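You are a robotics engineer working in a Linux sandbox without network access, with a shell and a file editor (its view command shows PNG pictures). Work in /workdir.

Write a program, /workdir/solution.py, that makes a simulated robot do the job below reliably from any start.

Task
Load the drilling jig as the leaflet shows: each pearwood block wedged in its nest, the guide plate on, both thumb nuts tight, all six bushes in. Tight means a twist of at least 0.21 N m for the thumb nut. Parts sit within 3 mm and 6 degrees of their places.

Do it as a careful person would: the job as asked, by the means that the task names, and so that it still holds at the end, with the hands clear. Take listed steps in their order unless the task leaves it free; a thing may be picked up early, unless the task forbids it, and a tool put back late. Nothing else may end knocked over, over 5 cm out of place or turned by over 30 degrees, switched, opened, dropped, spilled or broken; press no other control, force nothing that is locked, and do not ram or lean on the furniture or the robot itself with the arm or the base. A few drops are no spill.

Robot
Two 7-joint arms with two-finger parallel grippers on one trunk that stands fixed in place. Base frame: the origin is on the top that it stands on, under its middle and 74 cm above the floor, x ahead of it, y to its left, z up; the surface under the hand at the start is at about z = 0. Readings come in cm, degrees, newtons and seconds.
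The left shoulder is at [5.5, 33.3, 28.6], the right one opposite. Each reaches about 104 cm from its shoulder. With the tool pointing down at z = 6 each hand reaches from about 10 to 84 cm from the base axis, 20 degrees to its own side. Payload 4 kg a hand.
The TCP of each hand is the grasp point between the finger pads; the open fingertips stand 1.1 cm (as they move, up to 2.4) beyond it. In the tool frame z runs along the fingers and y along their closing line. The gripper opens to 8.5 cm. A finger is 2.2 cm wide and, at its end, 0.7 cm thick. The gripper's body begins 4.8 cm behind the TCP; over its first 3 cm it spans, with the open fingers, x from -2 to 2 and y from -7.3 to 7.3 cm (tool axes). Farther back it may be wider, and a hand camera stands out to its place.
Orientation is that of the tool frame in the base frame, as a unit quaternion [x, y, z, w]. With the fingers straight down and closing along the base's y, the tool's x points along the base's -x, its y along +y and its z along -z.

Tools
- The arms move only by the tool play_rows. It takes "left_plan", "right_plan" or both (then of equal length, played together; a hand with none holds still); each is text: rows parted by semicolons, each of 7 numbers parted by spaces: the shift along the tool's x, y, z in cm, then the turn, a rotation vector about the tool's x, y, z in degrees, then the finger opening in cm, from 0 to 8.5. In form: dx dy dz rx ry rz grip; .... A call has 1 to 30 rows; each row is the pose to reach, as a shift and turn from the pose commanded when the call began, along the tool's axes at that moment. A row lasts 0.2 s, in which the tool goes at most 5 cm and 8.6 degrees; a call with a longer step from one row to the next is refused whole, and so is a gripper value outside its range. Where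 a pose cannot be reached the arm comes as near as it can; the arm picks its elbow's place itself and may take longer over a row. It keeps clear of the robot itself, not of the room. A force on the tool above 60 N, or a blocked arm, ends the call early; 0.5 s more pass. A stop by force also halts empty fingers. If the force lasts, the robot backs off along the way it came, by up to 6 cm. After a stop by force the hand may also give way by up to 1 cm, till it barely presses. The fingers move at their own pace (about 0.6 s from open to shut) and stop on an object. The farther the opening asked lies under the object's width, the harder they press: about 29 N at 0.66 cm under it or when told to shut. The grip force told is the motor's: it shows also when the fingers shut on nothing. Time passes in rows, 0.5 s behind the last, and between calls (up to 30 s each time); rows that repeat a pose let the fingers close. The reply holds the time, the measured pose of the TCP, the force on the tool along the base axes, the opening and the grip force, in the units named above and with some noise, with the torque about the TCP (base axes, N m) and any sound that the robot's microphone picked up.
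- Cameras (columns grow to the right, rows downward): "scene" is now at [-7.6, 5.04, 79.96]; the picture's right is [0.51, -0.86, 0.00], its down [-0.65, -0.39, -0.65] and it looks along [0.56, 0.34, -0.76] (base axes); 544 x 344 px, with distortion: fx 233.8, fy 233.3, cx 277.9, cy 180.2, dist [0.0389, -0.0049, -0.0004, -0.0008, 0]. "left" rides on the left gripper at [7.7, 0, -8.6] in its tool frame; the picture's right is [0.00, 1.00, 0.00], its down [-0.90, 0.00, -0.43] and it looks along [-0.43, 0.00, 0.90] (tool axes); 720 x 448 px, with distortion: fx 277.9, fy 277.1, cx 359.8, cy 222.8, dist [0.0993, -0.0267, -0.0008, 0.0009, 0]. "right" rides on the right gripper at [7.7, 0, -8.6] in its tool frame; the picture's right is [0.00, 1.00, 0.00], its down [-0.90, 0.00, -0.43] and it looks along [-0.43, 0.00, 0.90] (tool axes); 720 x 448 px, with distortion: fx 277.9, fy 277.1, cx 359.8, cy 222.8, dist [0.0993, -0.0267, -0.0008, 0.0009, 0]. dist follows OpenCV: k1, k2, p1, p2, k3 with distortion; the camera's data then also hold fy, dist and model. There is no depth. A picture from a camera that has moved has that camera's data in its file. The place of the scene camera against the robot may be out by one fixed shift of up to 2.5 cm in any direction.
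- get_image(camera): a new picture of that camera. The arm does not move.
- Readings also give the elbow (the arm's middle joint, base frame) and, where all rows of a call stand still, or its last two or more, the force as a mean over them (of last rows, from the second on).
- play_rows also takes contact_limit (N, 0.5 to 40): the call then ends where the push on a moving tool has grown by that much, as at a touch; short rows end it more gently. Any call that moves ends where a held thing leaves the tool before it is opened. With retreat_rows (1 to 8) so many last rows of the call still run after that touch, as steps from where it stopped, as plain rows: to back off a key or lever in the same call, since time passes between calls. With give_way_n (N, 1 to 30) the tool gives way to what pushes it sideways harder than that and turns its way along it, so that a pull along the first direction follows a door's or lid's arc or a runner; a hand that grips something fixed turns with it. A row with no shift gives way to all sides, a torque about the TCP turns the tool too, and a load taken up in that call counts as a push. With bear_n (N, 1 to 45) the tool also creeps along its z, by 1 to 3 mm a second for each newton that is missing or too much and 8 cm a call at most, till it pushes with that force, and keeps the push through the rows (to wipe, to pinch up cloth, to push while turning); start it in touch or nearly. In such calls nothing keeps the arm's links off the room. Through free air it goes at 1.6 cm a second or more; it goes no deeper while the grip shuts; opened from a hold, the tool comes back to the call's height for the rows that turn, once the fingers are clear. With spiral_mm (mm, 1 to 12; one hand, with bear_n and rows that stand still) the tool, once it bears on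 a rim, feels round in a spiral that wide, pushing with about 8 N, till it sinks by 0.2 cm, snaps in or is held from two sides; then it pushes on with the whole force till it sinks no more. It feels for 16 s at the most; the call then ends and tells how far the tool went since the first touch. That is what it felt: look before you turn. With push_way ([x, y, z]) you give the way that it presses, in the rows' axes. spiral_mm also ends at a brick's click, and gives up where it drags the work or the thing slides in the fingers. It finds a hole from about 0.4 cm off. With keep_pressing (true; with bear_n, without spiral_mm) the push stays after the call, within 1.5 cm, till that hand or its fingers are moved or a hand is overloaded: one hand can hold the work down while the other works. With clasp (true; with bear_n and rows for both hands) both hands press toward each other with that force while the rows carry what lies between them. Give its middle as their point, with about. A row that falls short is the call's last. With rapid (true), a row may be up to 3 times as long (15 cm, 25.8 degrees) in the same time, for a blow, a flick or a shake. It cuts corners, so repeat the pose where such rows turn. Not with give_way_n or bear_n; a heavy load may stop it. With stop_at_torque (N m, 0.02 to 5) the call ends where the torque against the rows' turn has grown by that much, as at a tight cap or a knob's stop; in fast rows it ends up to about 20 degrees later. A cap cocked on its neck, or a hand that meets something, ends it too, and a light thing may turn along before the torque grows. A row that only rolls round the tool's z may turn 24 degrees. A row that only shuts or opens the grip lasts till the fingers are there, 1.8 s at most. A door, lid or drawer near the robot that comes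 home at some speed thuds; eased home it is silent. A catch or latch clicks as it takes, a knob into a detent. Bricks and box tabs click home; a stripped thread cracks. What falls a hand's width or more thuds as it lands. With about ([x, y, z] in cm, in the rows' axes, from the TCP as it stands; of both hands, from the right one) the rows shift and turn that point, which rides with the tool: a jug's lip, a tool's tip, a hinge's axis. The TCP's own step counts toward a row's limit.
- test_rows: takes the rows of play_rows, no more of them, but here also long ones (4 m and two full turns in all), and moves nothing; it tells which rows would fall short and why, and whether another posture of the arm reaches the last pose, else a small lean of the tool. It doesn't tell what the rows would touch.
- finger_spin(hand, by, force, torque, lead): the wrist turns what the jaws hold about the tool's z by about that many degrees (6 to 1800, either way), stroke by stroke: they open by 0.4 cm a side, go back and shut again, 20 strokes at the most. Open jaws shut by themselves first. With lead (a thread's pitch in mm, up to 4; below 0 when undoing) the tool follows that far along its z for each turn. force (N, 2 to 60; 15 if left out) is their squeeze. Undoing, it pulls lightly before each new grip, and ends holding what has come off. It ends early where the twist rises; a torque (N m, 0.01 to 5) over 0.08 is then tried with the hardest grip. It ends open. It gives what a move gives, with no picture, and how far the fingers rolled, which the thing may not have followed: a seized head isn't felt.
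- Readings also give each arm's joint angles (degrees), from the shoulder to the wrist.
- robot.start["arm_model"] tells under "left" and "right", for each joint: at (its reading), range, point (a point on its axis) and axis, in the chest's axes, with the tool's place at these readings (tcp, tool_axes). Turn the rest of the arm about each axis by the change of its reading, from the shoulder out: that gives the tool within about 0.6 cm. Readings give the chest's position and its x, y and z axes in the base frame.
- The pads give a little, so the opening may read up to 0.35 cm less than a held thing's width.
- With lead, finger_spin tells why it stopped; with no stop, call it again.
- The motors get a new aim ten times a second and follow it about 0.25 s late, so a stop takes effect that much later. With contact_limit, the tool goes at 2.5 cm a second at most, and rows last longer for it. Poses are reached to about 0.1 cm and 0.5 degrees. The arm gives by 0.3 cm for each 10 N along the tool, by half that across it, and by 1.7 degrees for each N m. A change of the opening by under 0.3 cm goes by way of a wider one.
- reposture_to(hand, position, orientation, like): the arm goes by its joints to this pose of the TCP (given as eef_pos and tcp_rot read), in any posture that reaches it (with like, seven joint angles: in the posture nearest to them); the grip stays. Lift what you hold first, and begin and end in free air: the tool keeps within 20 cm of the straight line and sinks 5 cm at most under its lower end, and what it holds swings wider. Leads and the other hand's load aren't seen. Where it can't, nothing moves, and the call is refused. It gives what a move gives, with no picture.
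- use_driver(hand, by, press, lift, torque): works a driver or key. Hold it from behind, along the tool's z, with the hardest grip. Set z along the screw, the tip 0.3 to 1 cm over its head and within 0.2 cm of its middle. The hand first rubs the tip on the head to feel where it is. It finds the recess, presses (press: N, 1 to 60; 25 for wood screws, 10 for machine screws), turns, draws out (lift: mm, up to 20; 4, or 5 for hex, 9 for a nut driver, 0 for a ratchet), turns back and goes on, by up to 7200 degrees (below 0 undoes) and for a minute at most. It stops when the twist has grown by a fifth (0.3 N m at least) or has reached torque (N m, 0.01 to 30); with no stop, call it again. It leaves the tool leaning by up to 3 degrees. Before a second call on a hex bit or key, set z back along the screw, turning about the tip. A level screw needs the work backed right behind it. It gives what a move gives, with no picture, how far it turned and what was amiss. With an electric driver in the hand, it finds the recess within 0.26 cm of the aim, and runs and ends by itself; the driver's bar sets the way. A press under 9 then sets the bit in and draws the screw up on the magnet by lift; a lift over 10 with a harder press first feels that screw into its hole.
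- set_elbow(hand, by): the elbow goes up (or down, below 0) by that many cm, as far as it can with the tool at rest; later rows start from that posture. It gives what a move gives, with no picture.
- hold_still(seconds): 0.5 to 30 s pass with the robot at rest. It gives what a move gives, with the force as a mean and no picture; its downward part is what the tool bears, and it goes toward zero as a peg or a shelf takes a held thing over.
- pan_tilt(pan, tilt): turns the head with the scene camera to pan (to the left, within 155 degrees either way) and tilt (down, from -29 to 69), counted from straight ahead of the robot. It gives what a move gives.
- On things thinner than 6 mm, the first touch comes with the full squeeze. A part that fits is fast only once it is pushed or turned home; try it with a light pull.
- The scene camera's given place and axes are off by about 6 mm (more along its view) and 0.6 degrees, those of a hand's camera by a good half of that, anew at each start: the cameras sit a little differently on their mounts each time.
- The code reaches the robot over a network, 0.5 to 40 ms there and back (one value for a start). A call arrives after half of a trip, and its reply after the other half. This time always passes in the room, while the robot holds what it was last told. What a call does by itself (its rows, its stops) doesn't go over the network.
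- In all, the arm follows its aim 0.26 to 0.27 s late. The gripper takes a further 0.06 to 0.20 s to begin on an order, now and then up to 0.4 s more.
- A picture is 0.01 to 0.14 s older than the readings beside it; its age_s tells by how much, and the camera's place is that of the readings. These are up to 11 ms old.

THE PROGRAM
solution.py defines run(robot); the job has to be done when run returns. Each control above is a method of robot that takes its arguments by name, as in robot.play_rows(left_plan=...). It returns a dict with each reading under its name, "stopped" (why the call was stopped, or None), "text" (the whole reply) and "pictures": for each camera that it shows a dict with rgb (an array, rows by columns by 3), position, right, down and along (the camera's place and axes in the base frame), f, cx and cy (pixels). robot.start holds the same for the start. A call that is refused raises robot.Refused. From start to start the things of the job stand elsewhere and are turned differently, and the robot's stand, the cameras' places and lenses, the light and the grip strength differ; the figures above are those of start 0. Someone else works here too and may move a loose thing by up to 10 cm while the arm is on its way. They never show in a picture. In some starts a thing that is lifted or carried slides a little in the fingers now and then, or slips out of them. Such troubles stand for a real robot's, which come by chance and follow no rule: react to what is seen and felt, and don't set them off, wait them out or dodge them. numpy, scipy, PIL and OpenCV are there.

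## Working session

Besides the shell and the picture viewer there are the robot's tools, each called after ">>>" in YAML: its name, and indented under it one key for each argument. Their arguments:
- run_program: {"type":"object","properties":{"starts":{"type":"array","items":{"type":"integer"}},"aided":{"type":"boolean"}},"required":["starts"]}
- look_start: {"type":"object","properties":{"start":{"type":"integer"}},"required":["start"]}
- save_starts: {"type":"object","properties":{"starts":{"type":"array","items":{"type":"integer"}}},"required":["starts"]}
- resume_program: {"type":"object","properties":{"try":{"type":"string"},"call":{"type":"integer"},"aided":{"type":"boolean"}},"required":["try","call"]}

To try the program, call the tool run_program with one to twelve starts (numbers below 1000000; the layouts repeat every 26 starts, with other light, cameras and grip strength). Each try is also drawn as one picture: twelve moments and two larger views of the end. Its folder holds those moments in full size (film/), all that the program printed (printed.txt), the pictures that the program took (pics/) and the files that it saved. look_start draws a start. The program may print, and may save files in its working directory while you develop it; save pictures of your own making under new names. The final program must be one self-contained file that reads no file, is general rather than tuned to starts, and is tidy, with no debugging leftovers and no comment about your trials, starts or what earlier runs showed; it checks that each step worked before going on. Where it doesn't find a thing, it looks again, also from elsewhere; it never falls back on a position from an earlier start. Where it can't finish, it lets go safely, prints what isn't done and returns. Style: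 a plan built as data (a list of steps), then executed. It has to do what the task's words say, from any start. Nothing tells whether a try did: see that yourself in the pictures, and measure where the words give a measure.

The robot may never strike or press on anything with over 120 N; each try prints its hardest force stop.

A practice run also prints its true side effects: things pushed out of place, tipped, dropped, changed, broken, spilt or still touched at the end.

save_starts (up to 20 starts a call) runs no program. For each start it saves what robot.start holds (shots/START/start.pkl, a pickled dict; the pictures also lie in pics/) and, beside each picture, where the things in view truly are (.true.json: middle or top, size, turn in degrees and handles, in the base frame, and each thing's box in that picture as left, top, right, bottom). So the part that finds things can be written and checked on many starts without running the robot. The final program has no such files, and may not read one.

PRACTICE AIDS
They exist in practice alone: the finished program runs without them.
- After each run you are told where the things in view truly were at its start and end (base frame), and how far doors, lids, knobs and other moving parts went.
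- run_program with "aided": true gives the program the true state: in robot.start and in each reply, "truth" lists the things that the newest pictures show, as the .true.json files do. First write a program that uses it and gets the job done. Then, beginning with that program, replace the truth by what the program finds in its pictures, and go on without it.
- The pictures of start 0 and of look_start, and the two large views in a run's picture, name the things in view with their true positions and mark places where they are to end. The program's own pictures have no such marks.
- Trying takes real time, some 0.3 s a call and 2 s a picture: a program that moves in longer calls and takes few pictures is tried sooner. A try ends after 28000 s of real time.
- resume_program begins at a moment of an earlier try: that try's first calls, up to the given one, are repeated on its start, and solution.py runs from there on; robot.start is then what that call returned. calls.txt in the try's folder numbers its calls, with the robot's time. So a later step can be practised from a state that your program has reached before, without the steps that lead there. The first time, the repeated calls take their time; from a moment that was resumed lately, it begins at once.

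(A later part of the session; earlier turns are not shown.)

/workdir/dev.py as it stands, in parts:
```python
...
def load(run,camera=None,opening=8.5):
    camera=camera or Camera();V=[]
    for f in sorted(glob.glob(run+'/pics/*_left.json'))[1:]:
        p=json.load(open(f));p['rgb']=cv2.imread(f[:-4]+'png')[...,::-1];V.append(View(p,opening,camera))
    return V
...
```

>>> run_program:
  starts: [150,151,152,155,165,166,172,174]
  aided: false

```text
start 150: the program ran to its end; ended at 1655 s after 968 calls; force stops 0; side effects: none; picture: runs/031_start150/film.png
truly, at the start (base frame, cm): pearwood block middle [16.9, 79.2, 2.3], turned -34.0 degrees; locking wedge middle [41.1, 85.9, 2.0], turned -84.0 degrees; locking wedge middle [46.2, 71.5, 2.0], turned -60.0 degrees; pearwood block middle [43.9, 63.9, 1.3], turned 19.0 degrees; locking wedge middle [17.1, 86.9, 2.0], turned 66.0 degrees; pearwood block middle [24.3, 75.0, 2.3], turned -35.0 degrees; locking wedge middle [39.1, 70.9, 2.0], turned 116.0 degrees; guide plate middle [22.1, 51.0, 1.7], turned -90.0 degrees; small drill bush middle [40.7, 56.4, 1.1], turned -141.0 degrees; small drill bush middle [25.3, 20.2, 1.1], turned -123.0 degrees; small drill bush middle [40.7, 45.2, 1.1], turned -71.0 degrees; small drill bush middle [31.1, 36.5, 1.9], turned 160.0 degrees; large drill bush middle [48.6, 27.9, 1.1], turned 80.0 degrees; large drill bush middle [42.7, 30.3, 1.1], turned -142.0 degrees; thumb nut middle [27.3, 27.9, 2.6], turned -95.0 degrees; thumb nut middle [36.5, 27.1, 2.8], turned -84.0 degrees
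truly, at the end (base frame, cm): pearwood block middle [33.1, 59.5, 3.5], turned 83.0 degrees; locking wedge middle [30.3, 47.8, 5.1], turned -90.0 degrees; pearwood block middle [33.1, 54.2, 4.4], turned 180.0 degrees; locking wedge middle [30.3, 42.5, 3.2], turned -90.0 degrees; pearwood block middle [33.0, 47.8, 4.4], turned 0.0 degrees; locking wedge middle [30.3, 59.5, 3.2], turned -90.0 degrees; pearwood block middle [33.0, 42.5, 3.5], turned -102.0 degrees; locking wedge middle [30.3, 54.1, 5.1], turned 90.0 degrees; guide plate middle [33.7, 51.0, 6.5], turned -90.0 degrees; small drill bush middle [33.7, 49.0, 7.0], turned -140.0 degrees; small drill bush middle [33.8, 52.9, 7.0], turned 51.0 degrees; small drill bush middle [33.7, 46.6, 7.0], turned 4.0 degrees; small drill bush middle [33.7, 55.4, 7.0], turned -150.0 degrees; large drill bush middle [33.8, 59.5, 7.0], turned 124.0 degrees; large drill bush middle [33.7, 42.5, 7.0], turned -112.0 degrees; thumb nut middle [33.8, 65.0, 7.7], turned -80.0 degrees
The jig is loaded.

start 151: the program ran to its end; ended at 1761 s after 996 calls; force stops 0; side effects: none; picture: runs/031_start151/film.png
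truly, at the start (base frame, cm): pearwood block middle [11.7, 71.0, 2.3], turned 15.0 degrees; locking wedge middle [16.8, 83.9, 1.2], turned -84.0 degrees; pearwood block middle [45.4, 53.2, 1.3], turned 104.0 degrees; locking wedge middle [19.3, 67.9, 2.0], turned 87.0 degrees; pearwood block middle [13.3, 56.1, 1.3], turned 112.0 degrees; locking wedge middle [39.7, 65.7, 2.0], turned -59.0 degrees; pearwood block middle [33.1, 69.2, 2.3], turned -74.0 degrees; locking wedge middle [41.4, 71.7, 2.0], turned 174.0 degrees; guide plate middle [22.1, 46.0, 1.7], turned -90.0 degrees; small drill bush middle [32.9, 33.8, 1.9], turned 148.0 degrees; small drill bush middle [45.2, 21.9, 1.1], turned -51.0 degrees; small drill bush middle [41.9, 28.8, 1.1], turned 67.0 degrees; small drill bush middle [14.8, 46.8, 1.1], turned 160.0 degrees; large drill bush middle [15.9, 29.9, 1.1], turned 113.0 degrees; large drill bush middle [4.6, 19.3, 1.1], turned 176.0 degrees; thumb nut middle [28.7, 22.7, 2.6], turned -90.0 degrees
truly, at the end (base frame, cm): pearwood block middle [33.0, 37.5, 3.5], turned 53.0 degrees; locking wedge middle [30.3, 37.5, 3.2], turned -90.0 degrees; pearwood block middle [33.0, 49.2, 4.4], turned 90.0 degrees; locking wedge middle [30.3, 42.8, 5.1], turned 90.0 degrees; pearwood block middle [33.0, 42.8, 4.4], turned 0.0 degrees; locking wedge middle [30.3, 54.4, 3.2], turned -90.0 degrees; pearwood block middle [33.1, 54.5, 3.5], turned -176.0 degrees; locking wedge middle [30.3, 49.3, 5.1], turned -90.0 degrees; guide plate middle [33.7, 45.9, 6.5], turned -90.0 degrees; small drill bush middle [33.8, 50.4, 7.0], turned 55.0 degrees; small drill bush middle [33.8, 47.9, 7.0], turned 52.0 degrees; small drill bush middle [33.7, 44.0, 7.0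], turned 82.0 degrees; small drill bush middle [33.7, 41.5, 7.0], turned -105.0 degrees; large drill bush middle [33.8, 54.4, 7.0], turned 160.0 degrees; large drill bush middle [33.7, 37.5, 7.0], turned -77.0 degrees; thumb nut middle [33.8, 60.0, 7.7], turned -50.0 degrees
The jig is loaded.

start 152: the program ran to its end; ended at 1849 s after 1028 calls; force stops 0; side effects: none; picture: runs/031_start152/film.png
truly, at the start (base frame, cm): pearwood block middle [23.2, 72.8, 2.3], turned 20.0 degrees; locking wedge middle [35.6, 81.0, 2.0], turned 62.0 degrees; pearwood block middle [39.6, 66.7, 1.3], turned -87.0 degrees; locking wedge middle [13.0, 78.6, 2.0], turned -177.0 degrees; pearwood block middle [4.9, 48.2, 1.3], turned -93.0 degrees; locking wedge middle [7.1, 68.9, 2.0], turned 47.0 degrees; pearwood block middle [31.8, 69.8, 2.3], turned -49.0 degrees; locking wedge middle [15.0, 85.2, 2.0], turned -28.0 degrees; guide plate middle [22.1, 46.0, 1.7], turned -90.0 degrees; small drill bush middle [6.5, 23.1, 1.1], turned 143.0 degrees; small drill bush middle [14.1, 28.7, 1.1], turned 162.0 degrees; small drill bush middle [25.3, 14.7, 1.1], turned 33.0 degrees; large drill bush middle [42.2, 39.5, 1.1], turned 121.0 degrees; thumb nut middle [36.7, 23.5, 3.0], turned -90.0 degrees; thumb nut middle [36.7, 18.5, 3.0], turned -90.0 degrees; leaflet middle [59.7, 35.9, 13.3], turned -97.0 degrees
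truly, at the end (base frame, cm): pearwood block middle [33.0, 37.5, 3.5], turned 0.0 degrees; locking wedge middle [30.3, 49.1, 5.1], turned 90.0 degrees; pearwood block middle [33.1, 49.2, 4.4], turned -90.0 degrees; locking wedge middle [30.3, 37.4, 3.2], turned 90.0 degrees; pearwood block middle [33.0, 42.8, 4.4], turned 180.0 degrees; locking wedge middle [30.3, 42.9, 5.1], turned 90.0 degrees; pearwood block middle [33.1, 54.5, 3.5], turned -27.0 degrees; locking wedge middle [30.3, 54.4, 3.2], turned -90.0 degrees; guide plate middle [33.8, 46.1, 6.5], turned -90.0 degrees; small drill bush middle [33.8, 41.6, 7.0], turned -34.0 degrees; small drill bush middle [33.8, 48.0, 7.0], turned -75.0 degrees; small drill bush middle [33.8, 44.1, 7.0], turned 138.0 degrees; large drill bush middle [33.8, 54.6, 7.0], turned -25.0 degrees; large drill bush middle [33.8, 37.5, 7.0], turned 150.0 degrees; thumb nut middle [33.8, 32.0, 7.7], turned -90.0 degrees; thumb nut middle [33.8, 60.0, 7.7], turned -24.0 degrees
survey: the arm fell short
The jig is loaded.

start 155: the program ran to its end; ended at 1825 s after 1061 calls; force stops 0; side effects: none; picture: runs/031_start155/film.png
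truly, at the start (base frame, cm): pearwood block middle [13.1, 72.4, 2.3], turned -34.0 degrees; locking wedge middle [12.2, 61.3, 2.0], turned -29.0 degrees; pearwood block middle [14.2, 42.1, 1.3], turned 99.0 degrees; locking wedge middle [16.0, 54.2, 2.0], turned 102.0 degrees; pearwood block middle [9.1, 81.6, 1.3], turned -2.0 degrees; locking wedge middle [42.3, 87.4, 2.0], turned -46.0 degrees; pearwood block middle [23.7, 67.4, 2.3], turned -22.0 degrees; locking wedge middle [28.8, 61.6, 2.8], turned -44.0 degrees; guide plate middle [22.5, 46.1, 1.7], turned -91.0 degrees; small drill bush middle [44.6, 11.8, 1.1], turned 81.0 degrees; small drill bush middle [10.4, 25.8, 1.1], turned -136.0 degrees; small drill bush middle [18.5, 9.0, 1.1], turned -155.0 degrees; small drill bush middle [35.6, 32.4, 1.9], turned -2.0 degrees; large drill bush middle [41.4, 18.8, 1.1], turned 90.0 degrees; large drill bush middle [9.5, 19.4, 1.1], turned -48.0 degrees; thumb nut middle [36.7, 23.5, 3.0], turned -90.0 degrees
truly, at the end (base frame, cm): pearwood block middle [33.0, 37.5, 3.5], turned -9.0 degrees; locking wedge middle [30.3, 49.2, 5.1], turned -90.0 degrees; pearwood block middle [33.0, 42.8, 4.4], turned 90.0 degrees; locking wedge middle [30.3, 42.7, 5.1], turned 90.0 degrees; pearwood block middle [33.0, 49.2, 4.4], turned -90.0 degrees; locking wedge middle [30.3, 37.6, 3.2], turned -90.0 degrees; pearwood block middle [33.0, 54.5, 3.5], turned 3.0 degrees; locking wedge middle [30.3, 54.5, 3.2], turned -90.0 degrees; guide plate middle [33.7, 46.0, 6.5], turned -90.0 degrees; small drill bush middle [33.7, 41.5, 7.0], turned -177.0 degrees; small drill bush middle [33.7, 44.0, 7.0], turned -88.0 degrees; small drill bush middle [33.7, 47.9, 7.0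], turned -19.0 degrees; small drill bush middle [33.7, 50.4, 7.0], turned 21.0 degrees; large drill bush middle [33.7, 54.5, 7.0], turned 151.0 degrees; large drill bush middle [33.7, 37.4, 7.0], turned 75.0 degrees; thumb nut middle [33.8, 32.0, 7.7], turned -100.0 degrees
The jig is loaded.

start 165: the program ran to its end; ended at 2075 s after 1263 calls; force stops 0; side effects: none; picture: runs/031_start165/film.png
truly, at the start (base frame, cm): pearwood block middle [11.4, 70.8, 2.3], turned -24.0 degrees; locking wedge middle [40.3, 74.8, 2.0], turned 106.0 degrees; pearwood block middle [8.7, 92.1, 1.3], turned -47.0 degrees; locking wedge middle [14.9, 86.2, 2.0], turned 57.0 degrees; pearwood block middle [43.9, 50.3, 1.3], turned 166.0 degrees; locking wedge middle [43.9, 81.4, 2.0], turned 60.0 degrees; pearwood block middle [43.1, 66.9, 2.3], turned -27.0 degrees; locking wedge middle [30.0, 61.6, 2.8], turned -104.0 degrees; guide plate middle [22.1, 46.0, 1.7], turned -90.0 degrees; small drill bush middle [6.8, 17.3, 1.1], turned 99.0 degrees; small drill bush middle [50.5, 21.4, 1.1], turned -14.0 degrees; small drill bush middle [41.3, 41.5, 1.1], turned -13.0 degrees; large drill bush middle [45.8, 31.1, 1.1], turned -162.0 degrees; large drill bush middle [11.5, 25.4, 1.1], turned 97.0 degrees; thumb nut middle [28.3, 23.3, 2.6], turned -69.0 degrees; thumb nut middle [36.8, 18.4, 3.0], turned -83.0 degrees
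truly, at the end (base frame, cm): pearwood block middle [33.0, 37.5, 3.5], turned -35.0 degrees; locking wedge middle [30.3, 54.4, 3.2], turned 90.0 degrees; pearwood block middle [33.1, 49.2, 4.4], turned 180.0 degrees; locking wedge middle [30.3, 49.0, 5.1], turned 90.0 degrees; pearwood block middle [33.0, 42.8, 4.4], turned 180.0 degrees; locking wedge middle [30.3, 42.8, 5.1], turned 90.0 degrees; pearwood block middle [33.1, 54.5, 3.5], turned 179.0 degrees; locking wedge middle [30.3, 37.5, 3.2], turned -90.0 degrees; guide plate middle [33.8, 46.0, 6.5], turned -90.0 degrees; small drill bush middle [33.8, 47.9, 7.0], turned 75.0 degrees; small drill bush middle [33.8, 41.5, 7.0], turned -74.0 degrees; small drill bush middle [33.7, 44.0, 7.0], turned 16.0 degrees; small drill bush middle [33.8, 50.4, 7.0], turned 3.0 degrees; large drill bush middle [33.7, 37.5, 7.0], turned -72.0 degrees; large drill bush middle [33.8, 54.5, 7.0], turned 154.0 degrees; thumb nut middle [33.8, 32.0, 7.7], turned -85.0 degrees
block 2: the block is not between the fingers as it should be
large bush 2: the large bush is not between the fingers as it should be
large bush 2: the large bush is not between the fingers as it should be
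The jig is loaded.

start 166: the program ran to its end; ended at 1617 s after 912 calls; force stops 0; side effects: none; picture: runs/031_start166/film.png
truly, at the start (base frame, cm): pearwood block middle [9.0, 63.4, 2.3], turned 6.0 degrees; locking wedge middle [42.1, 92.0, 2.0], turned -48.0 degrees; pearwood block middle [7.7, 85.1, 1.3], turned 135.0 degrees; locking wedge middle [22.3, 65.1, 2.0], turned 74.0 degrees; pearwood block middle [46.6, 81.1, 1.3], turned -146.0 degrees; locking wedge middle [16.6, 67.9, 2.0], turned 25.0 degrees; pearwood block middle [40.0, 71.4, 2.3], turned -80.0 degrees; locking wedge middle [26.1, 92.1, 2.0], turned 9.0 degrees; guide plate middle [22.1, 46.0, 1.7], turned -90.0 degrees; small drill bush middle [26.7, 46.1, 1.1], turned 109.0 degrees; small drill bush middle [17.0, 32.0, 1.1], turned -17.0 degrees; small drill bush middle [40.3, 29.1, 1.1], turned -6.0 degrees; small drill bush middle [43.0, 19.5, 1.1], turned -133.0 degrees; large drill bush middle [30.1, 32.4, 1.9], turned -176.0 degrees; large drill bush middle [45.5, 29.3, 1.1], turned -172.0 degrees; thumb nut middle [36.7, 23.5, 3.0], turned -90.0 degrees
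truly, at the end (base frame, cm): pearwood block middle [33.0, 37.5, 3.5], turned 1.0 degrees; locking wedge middle [30.3, 37.5, 3.2], turned -91.0 degrees; pearwood block middle [33.1, 49.2, 4.4], turned 90.0 degrees; locking wedge middle [30.3, 54.5, 3.2], turned 90.0 degrees; pearwood block middle [33.0, 42.8, 4.4], turned 180.0 degrees; locking wedge middle [30.3, 42.8, 5.1], turned 90.0 degrees; pearwood block middle [33.1, 54.5, 3.5], turned 174.0 degrees; locking wedge middle [30.3, 49.1, 5.1], turned 90.0 degrees; guide plate middle [33.7, 46.0, 6.5], turned -90.0 degrees; small drill bush middle [33.8, 41.5, 7.0], turned -161.0 degrees; small drill bush middle [33.7, 44.0, 7.0], turned -37.0 degrees; small drill bush middle [33.8, 50.4, 7.0], turned 27.0 degrees; small drill bush middle [33.7, 47.9, 7.0], turned -18.0 degrees; large drill bush middle [33.8, 54.5, 7.0], turned -124.0 degrees; large drill bush middle [33.8, 37.5, 7.0], turned -143.0 degrees; thumb nut middle [33.8, 32.0, 7.7], turned -96.0 degrees
The jig is loaded.

start 172: the program ran to its end; ended at 1804 s after 1098 calls; force stops 0; side effects: none; picture: runs/031_start172/film.png
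truly, at the start (base frame, cm): pearwood block middle [10.5, 82.8, 2.3], turned 26.0 degrees; locking wedge middle [20.6, 78.6, 2.0], turned 123.0 degrees; pearwood block middle [41.5, 67.1, 1.3], turned -32.0 degrees; locking wedge middle [12.4, 70.2, 2.0], turned 47.0 degrees; pearwood block middle [9.7, 50.1, 1.3], turned 47.0 degrees; pearwood block middle [33.0, 81.5, 2.3], turned -27.0 degrees; locking wedge middle [18.6, 83.1, 2.0], turned -68.0 degrees; guide plate middle [22.1, 56.0, 1.7], turned -90.0 degrees; small drill bush middle [51.4, 22.0, 1.1], turned 24.0 degrees; small drill bush middle [27.9, 43.8, 1.9], turned 131.0 degrees; small drill bush middle [41.1, 53.1, 1.1], turned 47.0 degrees; large drill bush middle [46.2, 35.7, 1.1], turned -43.0 degrees; large drill bush middle [12.9, 40.1, 1.1], turned 63.0 degrees; thumb nut middle [28.7, 30.2, 2.6], turned -94.0 degrees; thumb nut middle [36.7, 27.0, 2.8], turned -91.0 degrees; boxwood pipe bowl middle [32.0, 13.0, 1.8], turned -6.0 degrees
truly, at the end (base frame, cm): pearwood block middle [33.0, 47.5, 3.5], turned 56.0 degrees; locking wedge middle [30.3, 52.7, 5.1], turned 90.0 degrees; pearwood block middle [33.1, 59.2, 4.4], turned -90.0 degrees; locking wedge middle [30.3, 47.5, 3.2], turned -90.0 degrees; pearwood block middle [33.0, 52.8, 4.4], turned 0.0 degrees; locking wedge middle [30.3, 59.3, 5.1], turned -90.0 degrees; pearwood block middle [33.1, 64.5, 3.5], turned 166.0 degrees; locking wedge middle [30.3, 64.6, 3.2], turned -90.0 degrees; guide plate middle [33.8, 56.1, 6.5], turned -90.0 degrees; small drill bush middle [33.8, 51.6, 7.0], turned 132.0 degrees; small drill bush middle [33.8, 58.0, 7.0], turned -179.0 degrees; small drill bush middle [33.8, 54.1, 7.0], turned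 47.0 degrees; large drill bush middle [33.8, 47.5, 7.0], turned -12.0 degrees; large drill bush middle [33.7, 64.5, 7.0], turned 47.0 degrees; thumb nut middle [33.8, 70.0, 7.7], turned -48.0 degrees; thumb nut middle [33.8, 42.0, 7.7], turned -51.0 degrees
block 1: the block is not between the fingers as it should be
block 3: the block has moved
The jig is loaded.

start 174: the program ran to its end; ended at 1690 s after 997 calls; force stops 0; side effects: none; picture: runs/031_start174/film.png
truly, at the start (base frame, cm): locking wedge middle [19.6, 96.6, 2.0], turned 42.0 degrees; pearwood block middle [45.3, 60.2, 1.3], turned -7.0 degrees; locking wedge middle [41.8, 67.5, 2.0], turned 31.0 degrees; locking wedge middle [35.2, 78.3, 2.0], turned 147.0 degrees; pearwood block middle [32.7, 70.9, 2.3], turned -23.0 degrees; locking wedge middle [11.8, 75.5, 2.0], turned -173.0 degrees; guide plate middle [22.2, 46.2, 1.7], turned -88.0 degrees; small drill bush middle [17.5, 26.8, 0.8], turned 72.0 degrees; small drill bush middle [47.1, 28.0, 1.1], turned -15.0 degrees; small drill bush middle [40.9, 48.2, 1.1], turned -124.0 degrees; small drill bush middle [41.2, 28.1, 1.1], turned 55.0 degrees; large drill bush middle [45.2, 43.5, 1.1], turned -133.0 degrees; large drill bush middle [43.1, 18.8, 1.1], turned 11.0 degrees; thumb nut middle [36.7, 23.5, 3.0], turned -90.0 degrees; thumb nut middle [27.3, 19.5, 2.6], turned -73.0 degrees; holly pipe bowl middle [33.5, 9.5, 1.8], turned -10.0 degrees
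truly, at the end (base frame, cm): pearwood block middle [33.0, 37.5, 3.5], turned 108.0 degrees; locking wedge middle [30.3, 42.8, 5.1], turned 90.0 degrees; pearwood block middle [33.0, 42.8, 4.4], turned 0.0 degrees; locking wedge middle [30.3, 49.2, 5.1], turned 90.0 degrees; pearwood block middle [33.1, 49.2, 4.4], turned 0.0 degrees; locking wedge middle [30.3, 37.6, 3.2], turned 90.0 degrees; pearwood block middle [33.1, 54.5, 3.5], turned 32.0 degrees; locking wedge middle [30.3, 54.5, 3.2], turned 90.0 degrees; guide plate middle [33.7, 45.9, 6.5], turned -90.0 degrees; small drill bush middle [33.8, 41.5, 7.0], turned 166.0 degrees; small drill bush middle [33.8, 44.0, 7.0], turned -30.0 degrees; small drill bush middle [33.8, 50.4, 7.0], turned -123.0 degrees; small drill bush middle [33.8, 47.9, 7.0], turned 163.0 degrees; large drill bush middle [33.8, 37.5, 7.0], turned -99.0 degrees; large drill bush middle [33.8, 54.5, 7.0], turned 76.0 degrees; thumb nut middle [33.8, 32.0, 7.7], turned -90.0 degrees
The jig is loaded.
```

```bash
cd /workdir && ls runs/031_start152 runs/031_start152/film && head -50 runs/031_start152/calls.txt | cut -c1-200; grep -n spin runs/031_start152/calls.txt | cut -c1-250
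```

```text
runs/031_start152:
calls.txt
film
film.png
pics
printed.txt
solution.py

runs/031_start152/film:
00_0s.png
01_36s.png
02_102s.png
03_200s.png
04_279s.png
05_404s.png
06_562s.png
07_776s.png
08_1075s.png
09_1374s.png
10_1606s.png
11_1849s.png
1 5.8 s play_rows
2 8.2 s play_rows
3 13.5 s play_rows
4 13.5 s get_image
5 16.0 s play_rows
6 18.5 s play_rows
7 18.5 s get_image
8 21.0 s play_rows
9 21.0 s get_image
10 22.6 s play_rows
11 22.6 s get_image
12 24.3 s play_rows
13 24.4 s get_image
14 26.2 s play_rows
15 26.2 s get_image
16 28.3 s play_rows
17 28.3 s get_image
18 30.0 s play_rows
19 30.0 s get_image
20 32.3 s play_rows
21 32.3 s get_image
22 34.4 s play_rows
23 34.4 s get_image
24 36.5 s play_rows
25 36.5 s get_image
26 38.6 s play_rows
27 38.6 s get_image
28 40.8 s play_rows
29 40.8 s get_image
30 43.9 s play_rows
31 43.9 s get_image
32 47.0 s play_rows
33 47.0 s get_image
34 50.1 s play_rows
35 50.1 s get_image
36 55.8 s play_rows
37 55.8 s get_image
38 59.1 s play_rows
39 59.1 s get_image
40 62.6 s play_rows
41 62.7 s get_image
42 66.0 s play_rows
43 66.0 s get_image
44 67.7 s play_rows
45 67.7 s get_image
46 69.3 s play_rows
47 69.4 s get_image
48 72.0 s play_rows
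49 72.0 s get_image
50 102.0 s test_rows
549:549 845.4 s finger_spin
552:552 901.1 s finger_spin
556:556 957.5 s finger_spin
559:559 977.8 s finger_spin
562:562 1021.0 s finger_spin
565:565 1041.2 s finger_spin
598:598 1127.2 s finger_spin
601:601 1182.7 s finger_spin
605:605 1239.3 s finger_spin
608:608 1258.2 s finger_spin
610:610 1271.8 s finger_spin
```

View /workdir/runs/031_start152/film.png

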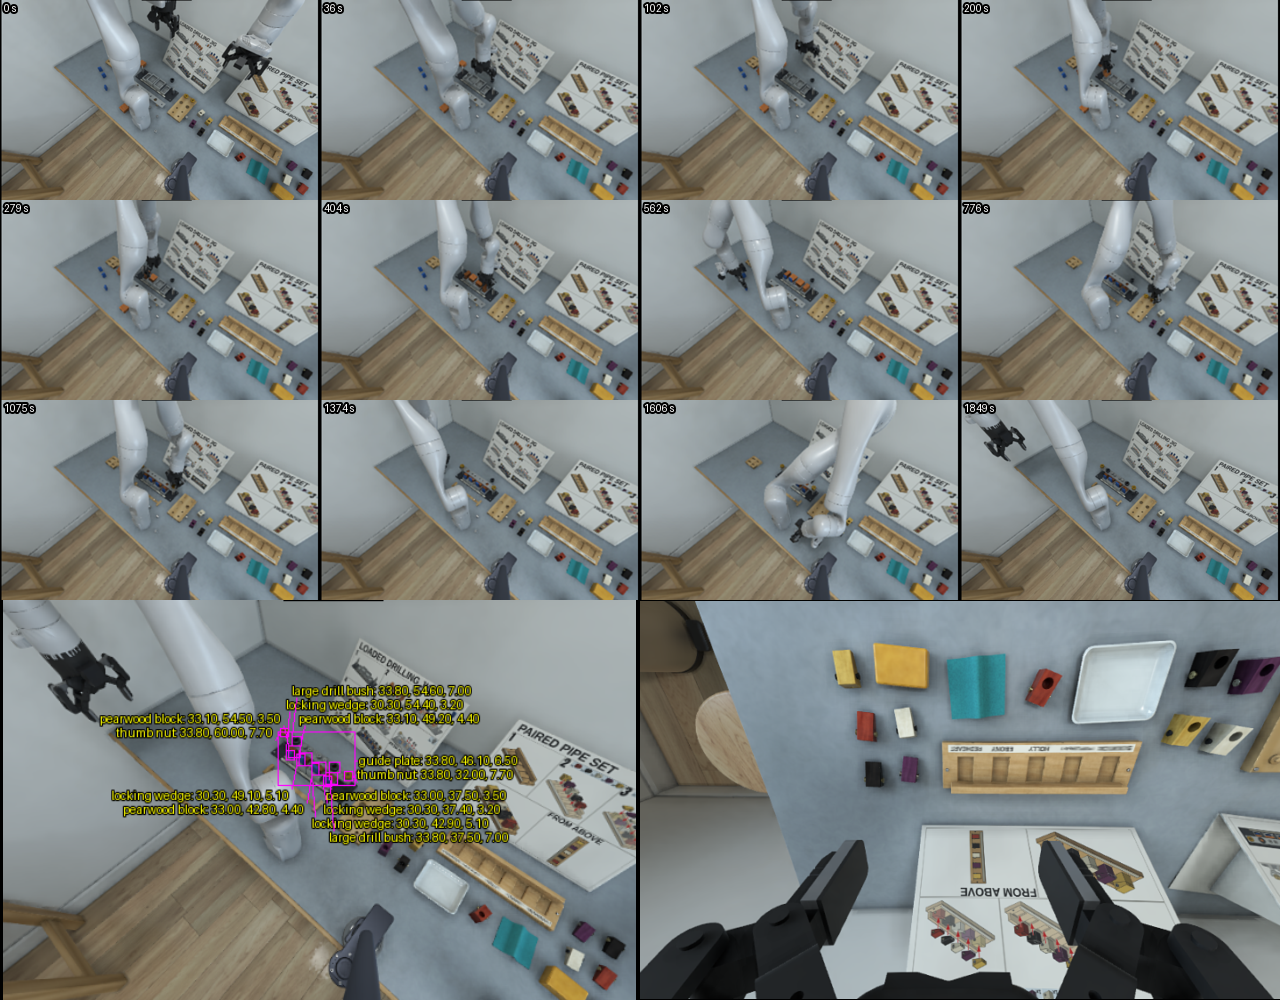

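```bash
cd /workdir && ls runs/031_start152/pics | tail -14; cat > endpics.py <<'EOF'
import sys, glob, cv2, numpy as np
batch=sys.argv[1]
rows=[]
for d in sorted(glob.glob(f'runs/{batch}_start*')):
    p=sorted(f for f in glob.glob(d+'/pics/*_left.png')+glob.glob(d+'/pics/*_left.jpg'))
    p.sort(key=lambda f:int(f.split('/')[-1].split('_')[0]))
    ims=[cv2.imread(f) for f in p[-4:-2]]
    im=np.hstack([i[:330,40:680] for i in ims])
    cv2.putText(im,d[-3:],(5,25),0,0.9,(0,255,255),2)
    rows.append(im)
for k in range(0,len(rows),4):
    cv2.imwrite(f'v/end{k//4}.png',np.vstack(rows[k:k+4]))
EOF
python3 endpics.py 031; sed -n 50,110p runs/031_start152/calls.txt | cut -c1-200 | tr '\n' ';'
```

```text
953_left.json
953_left.png
962_left.json
962_left.png
978_left.json
978_left.png
981_left.json
981_left.png
986_left.json
986_left.png
989_left.json
989_left.png
995_left.json
995_left.png
50 102.0 s test_rows;51 106.7 s play_rows;52 106.7 s get_image;53 106.8 s test_rows;54 111.0 s play_rows;55 112.5 s play_rows;56 112.5 s get_image;57 112.6 s test_rows;58 116.8 s play_rows;59 117.5 s play_rows;60 117.5 s get_image;61 117.7 s test_rows;62 119.1 s play_rows;63 119.1 s get_image;64 119.1 s test_rows;65 123.3 s play_rows;66 123.4 s get_image;67 123.4 s test_rows;68 127.6 s play_rows;69 127.6 s get_image;70 127.7 s test_rows;71 129.3 s play_rows;72 129.3 s get_image;73 129.4 s test_rows;74 133.6 s play_rows;75 133.6 s get_image;76 133.6 s test_rows;77 137.8 s play_rows;78 138.6 s play_rows;79 138.6 s get_image;80 168.6 s test_rows;81 172.4 s play_rows;82 173.7 s play_rows;83 173.8 s get_image;84 173.8 s test_rows;85 178.7 s play_rows;86 178.7 s get_image;87 180.2 s test_rows;88 180.3 s test_rows;89 184.3 s play_rows;90 184.3 s get_image;91 185.2 s play_rows;92 186.1 s play_rows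;93 187.6 s play_rows;94 188.4 s play_rows;95 189.1 s play_rows;96 189.9 s play_rows;97 190.6 s play_rows;98 191.3 s play_rows;99 192.5 s play_rows;100 194.1 s play_rows;101 195.4 s play_rows;102 196.9 s play_rows;103 200.1 s play_rows;104 200.1 s get_image;105 201.4 s play_rows;106 202.1 s play_rows;107 203.4 s play_rows;108 213.9 s play_rows;109 216.5 s play_rows;110 217.8 s play_rows;
```

View /workdir/v/end0.png

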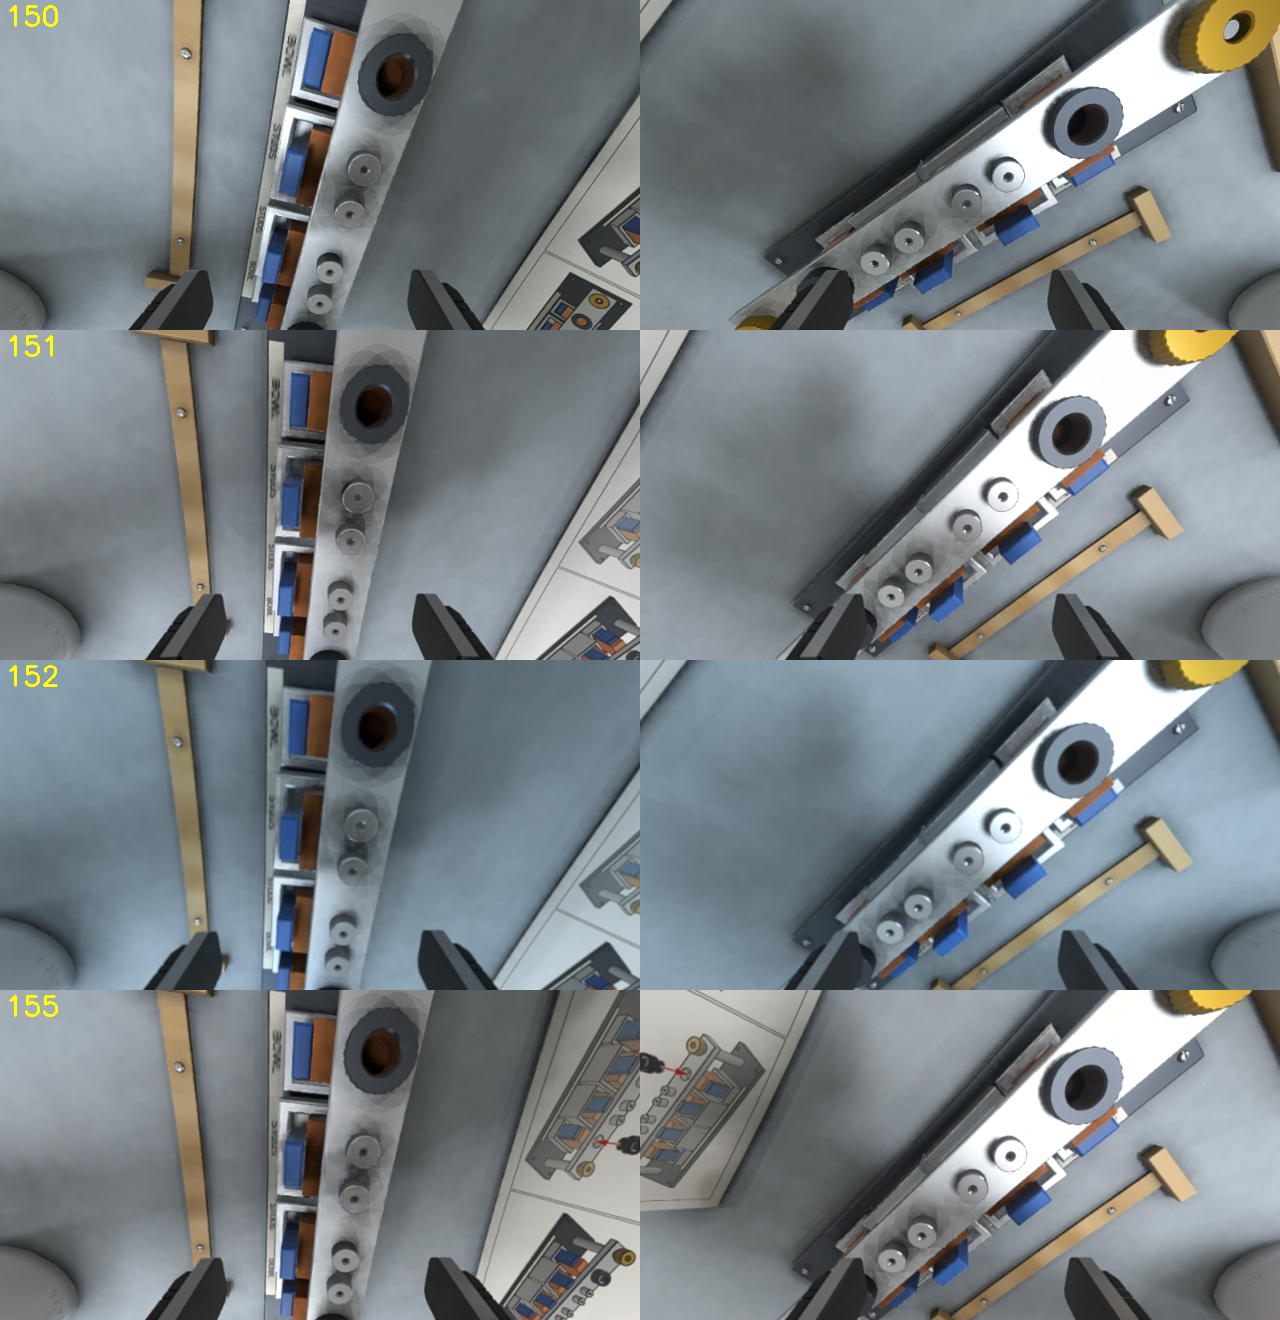

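View /workdir/v/end1.png

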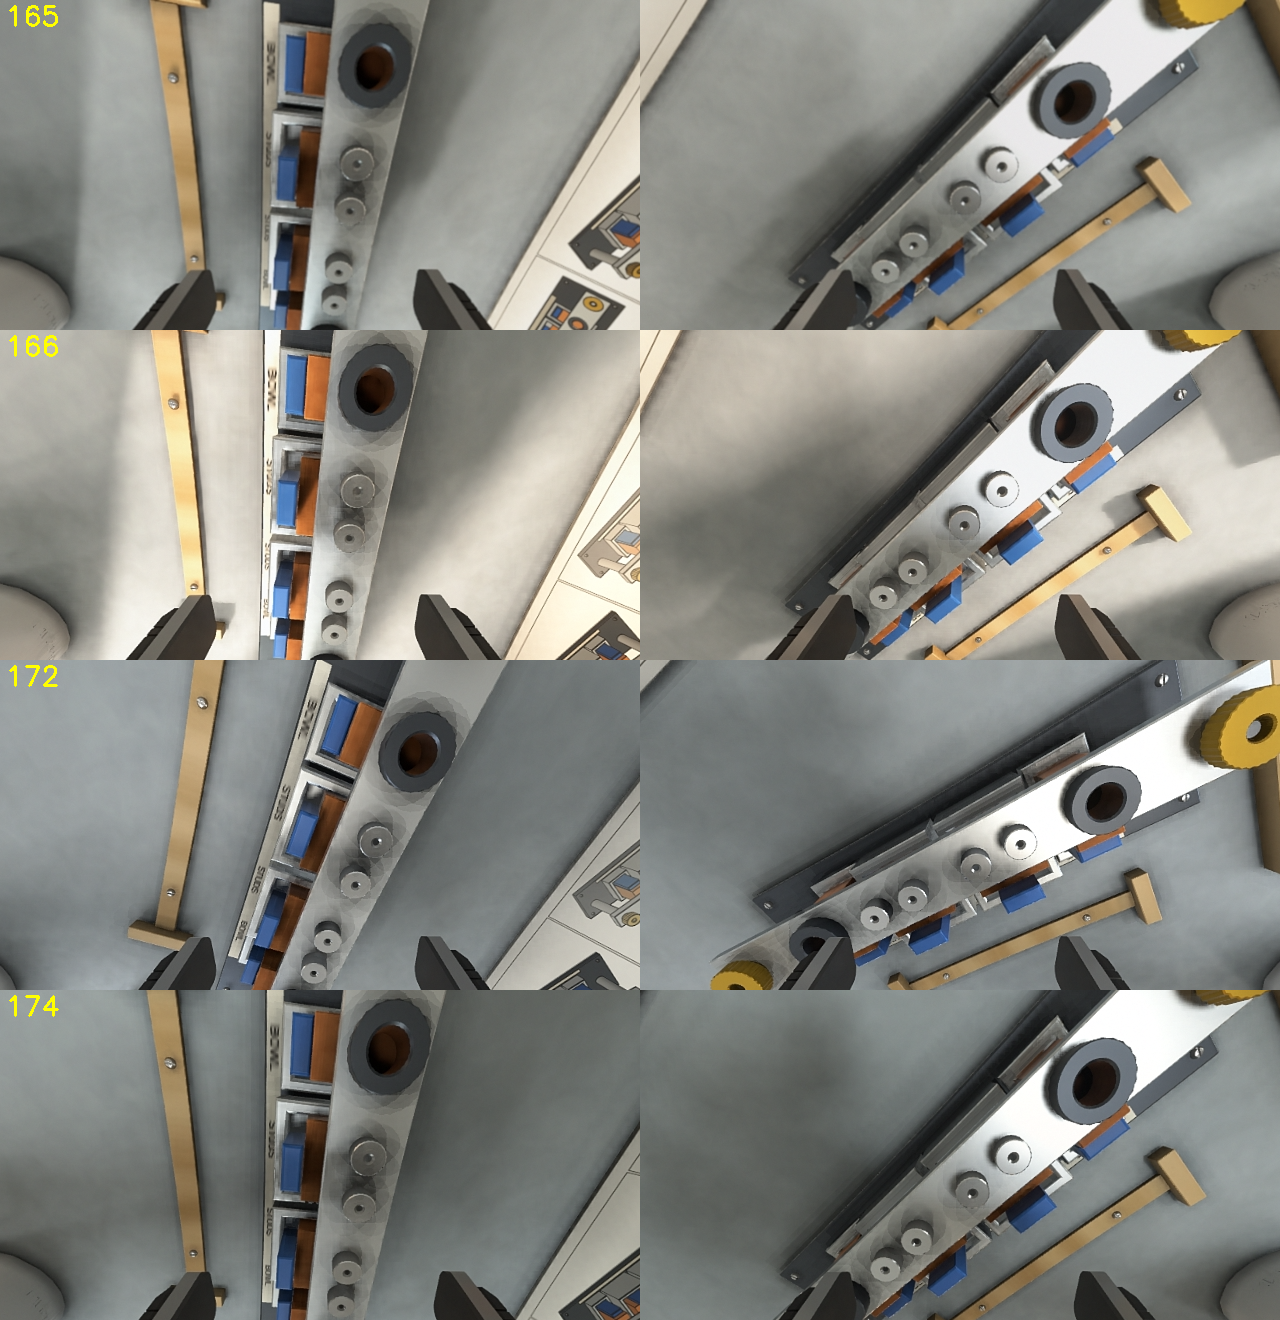

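```bash
cd /workdir && cat > endpics2.py <<'EOF'
import sys, glob, cv2, json, numpy as np
import solution as S
batch=sys.argv[1]
tiles=[]
for d in sorted(glob.glob(f'runs/{batch}_start*')):
    p=sorted(glob.glob(d+'/pics/*_left.png'),key=lambda f:int(f.split('/')[-1].split('_')[0]))
    ims=[cv2.imread(f) for f in p[-6:]]
    def gold(i):
        h=cv2.cvtColor(i,cv2.COLOR_BGR2HSV); return ((h[...,0]>15)&(h[...,0]<30)&(h[...,1]>170)).sum()
    js=[json.load(open(f[:-4]+'.json')) for f in p[-6:]]
    im=ims[0] if gold(ims[0])>gold(ims[1]) else ims[1]
    im=cv2.resize(im,(640,398))
    cv2.putText(im,d[-3:],(5,25),0,0.9,(0,255,255),2)
    tiles.append(im)
while len(tiles)%2: tiles.append(tiles[0]*0)
cv2.imwrite('v/end2.png',np.vstack([np.hstack(tiles[k:k+2]) for k in range(0,len(tiles),2)]))
EOF
python3 endpics2.py 031
```

```text
(no output)
```

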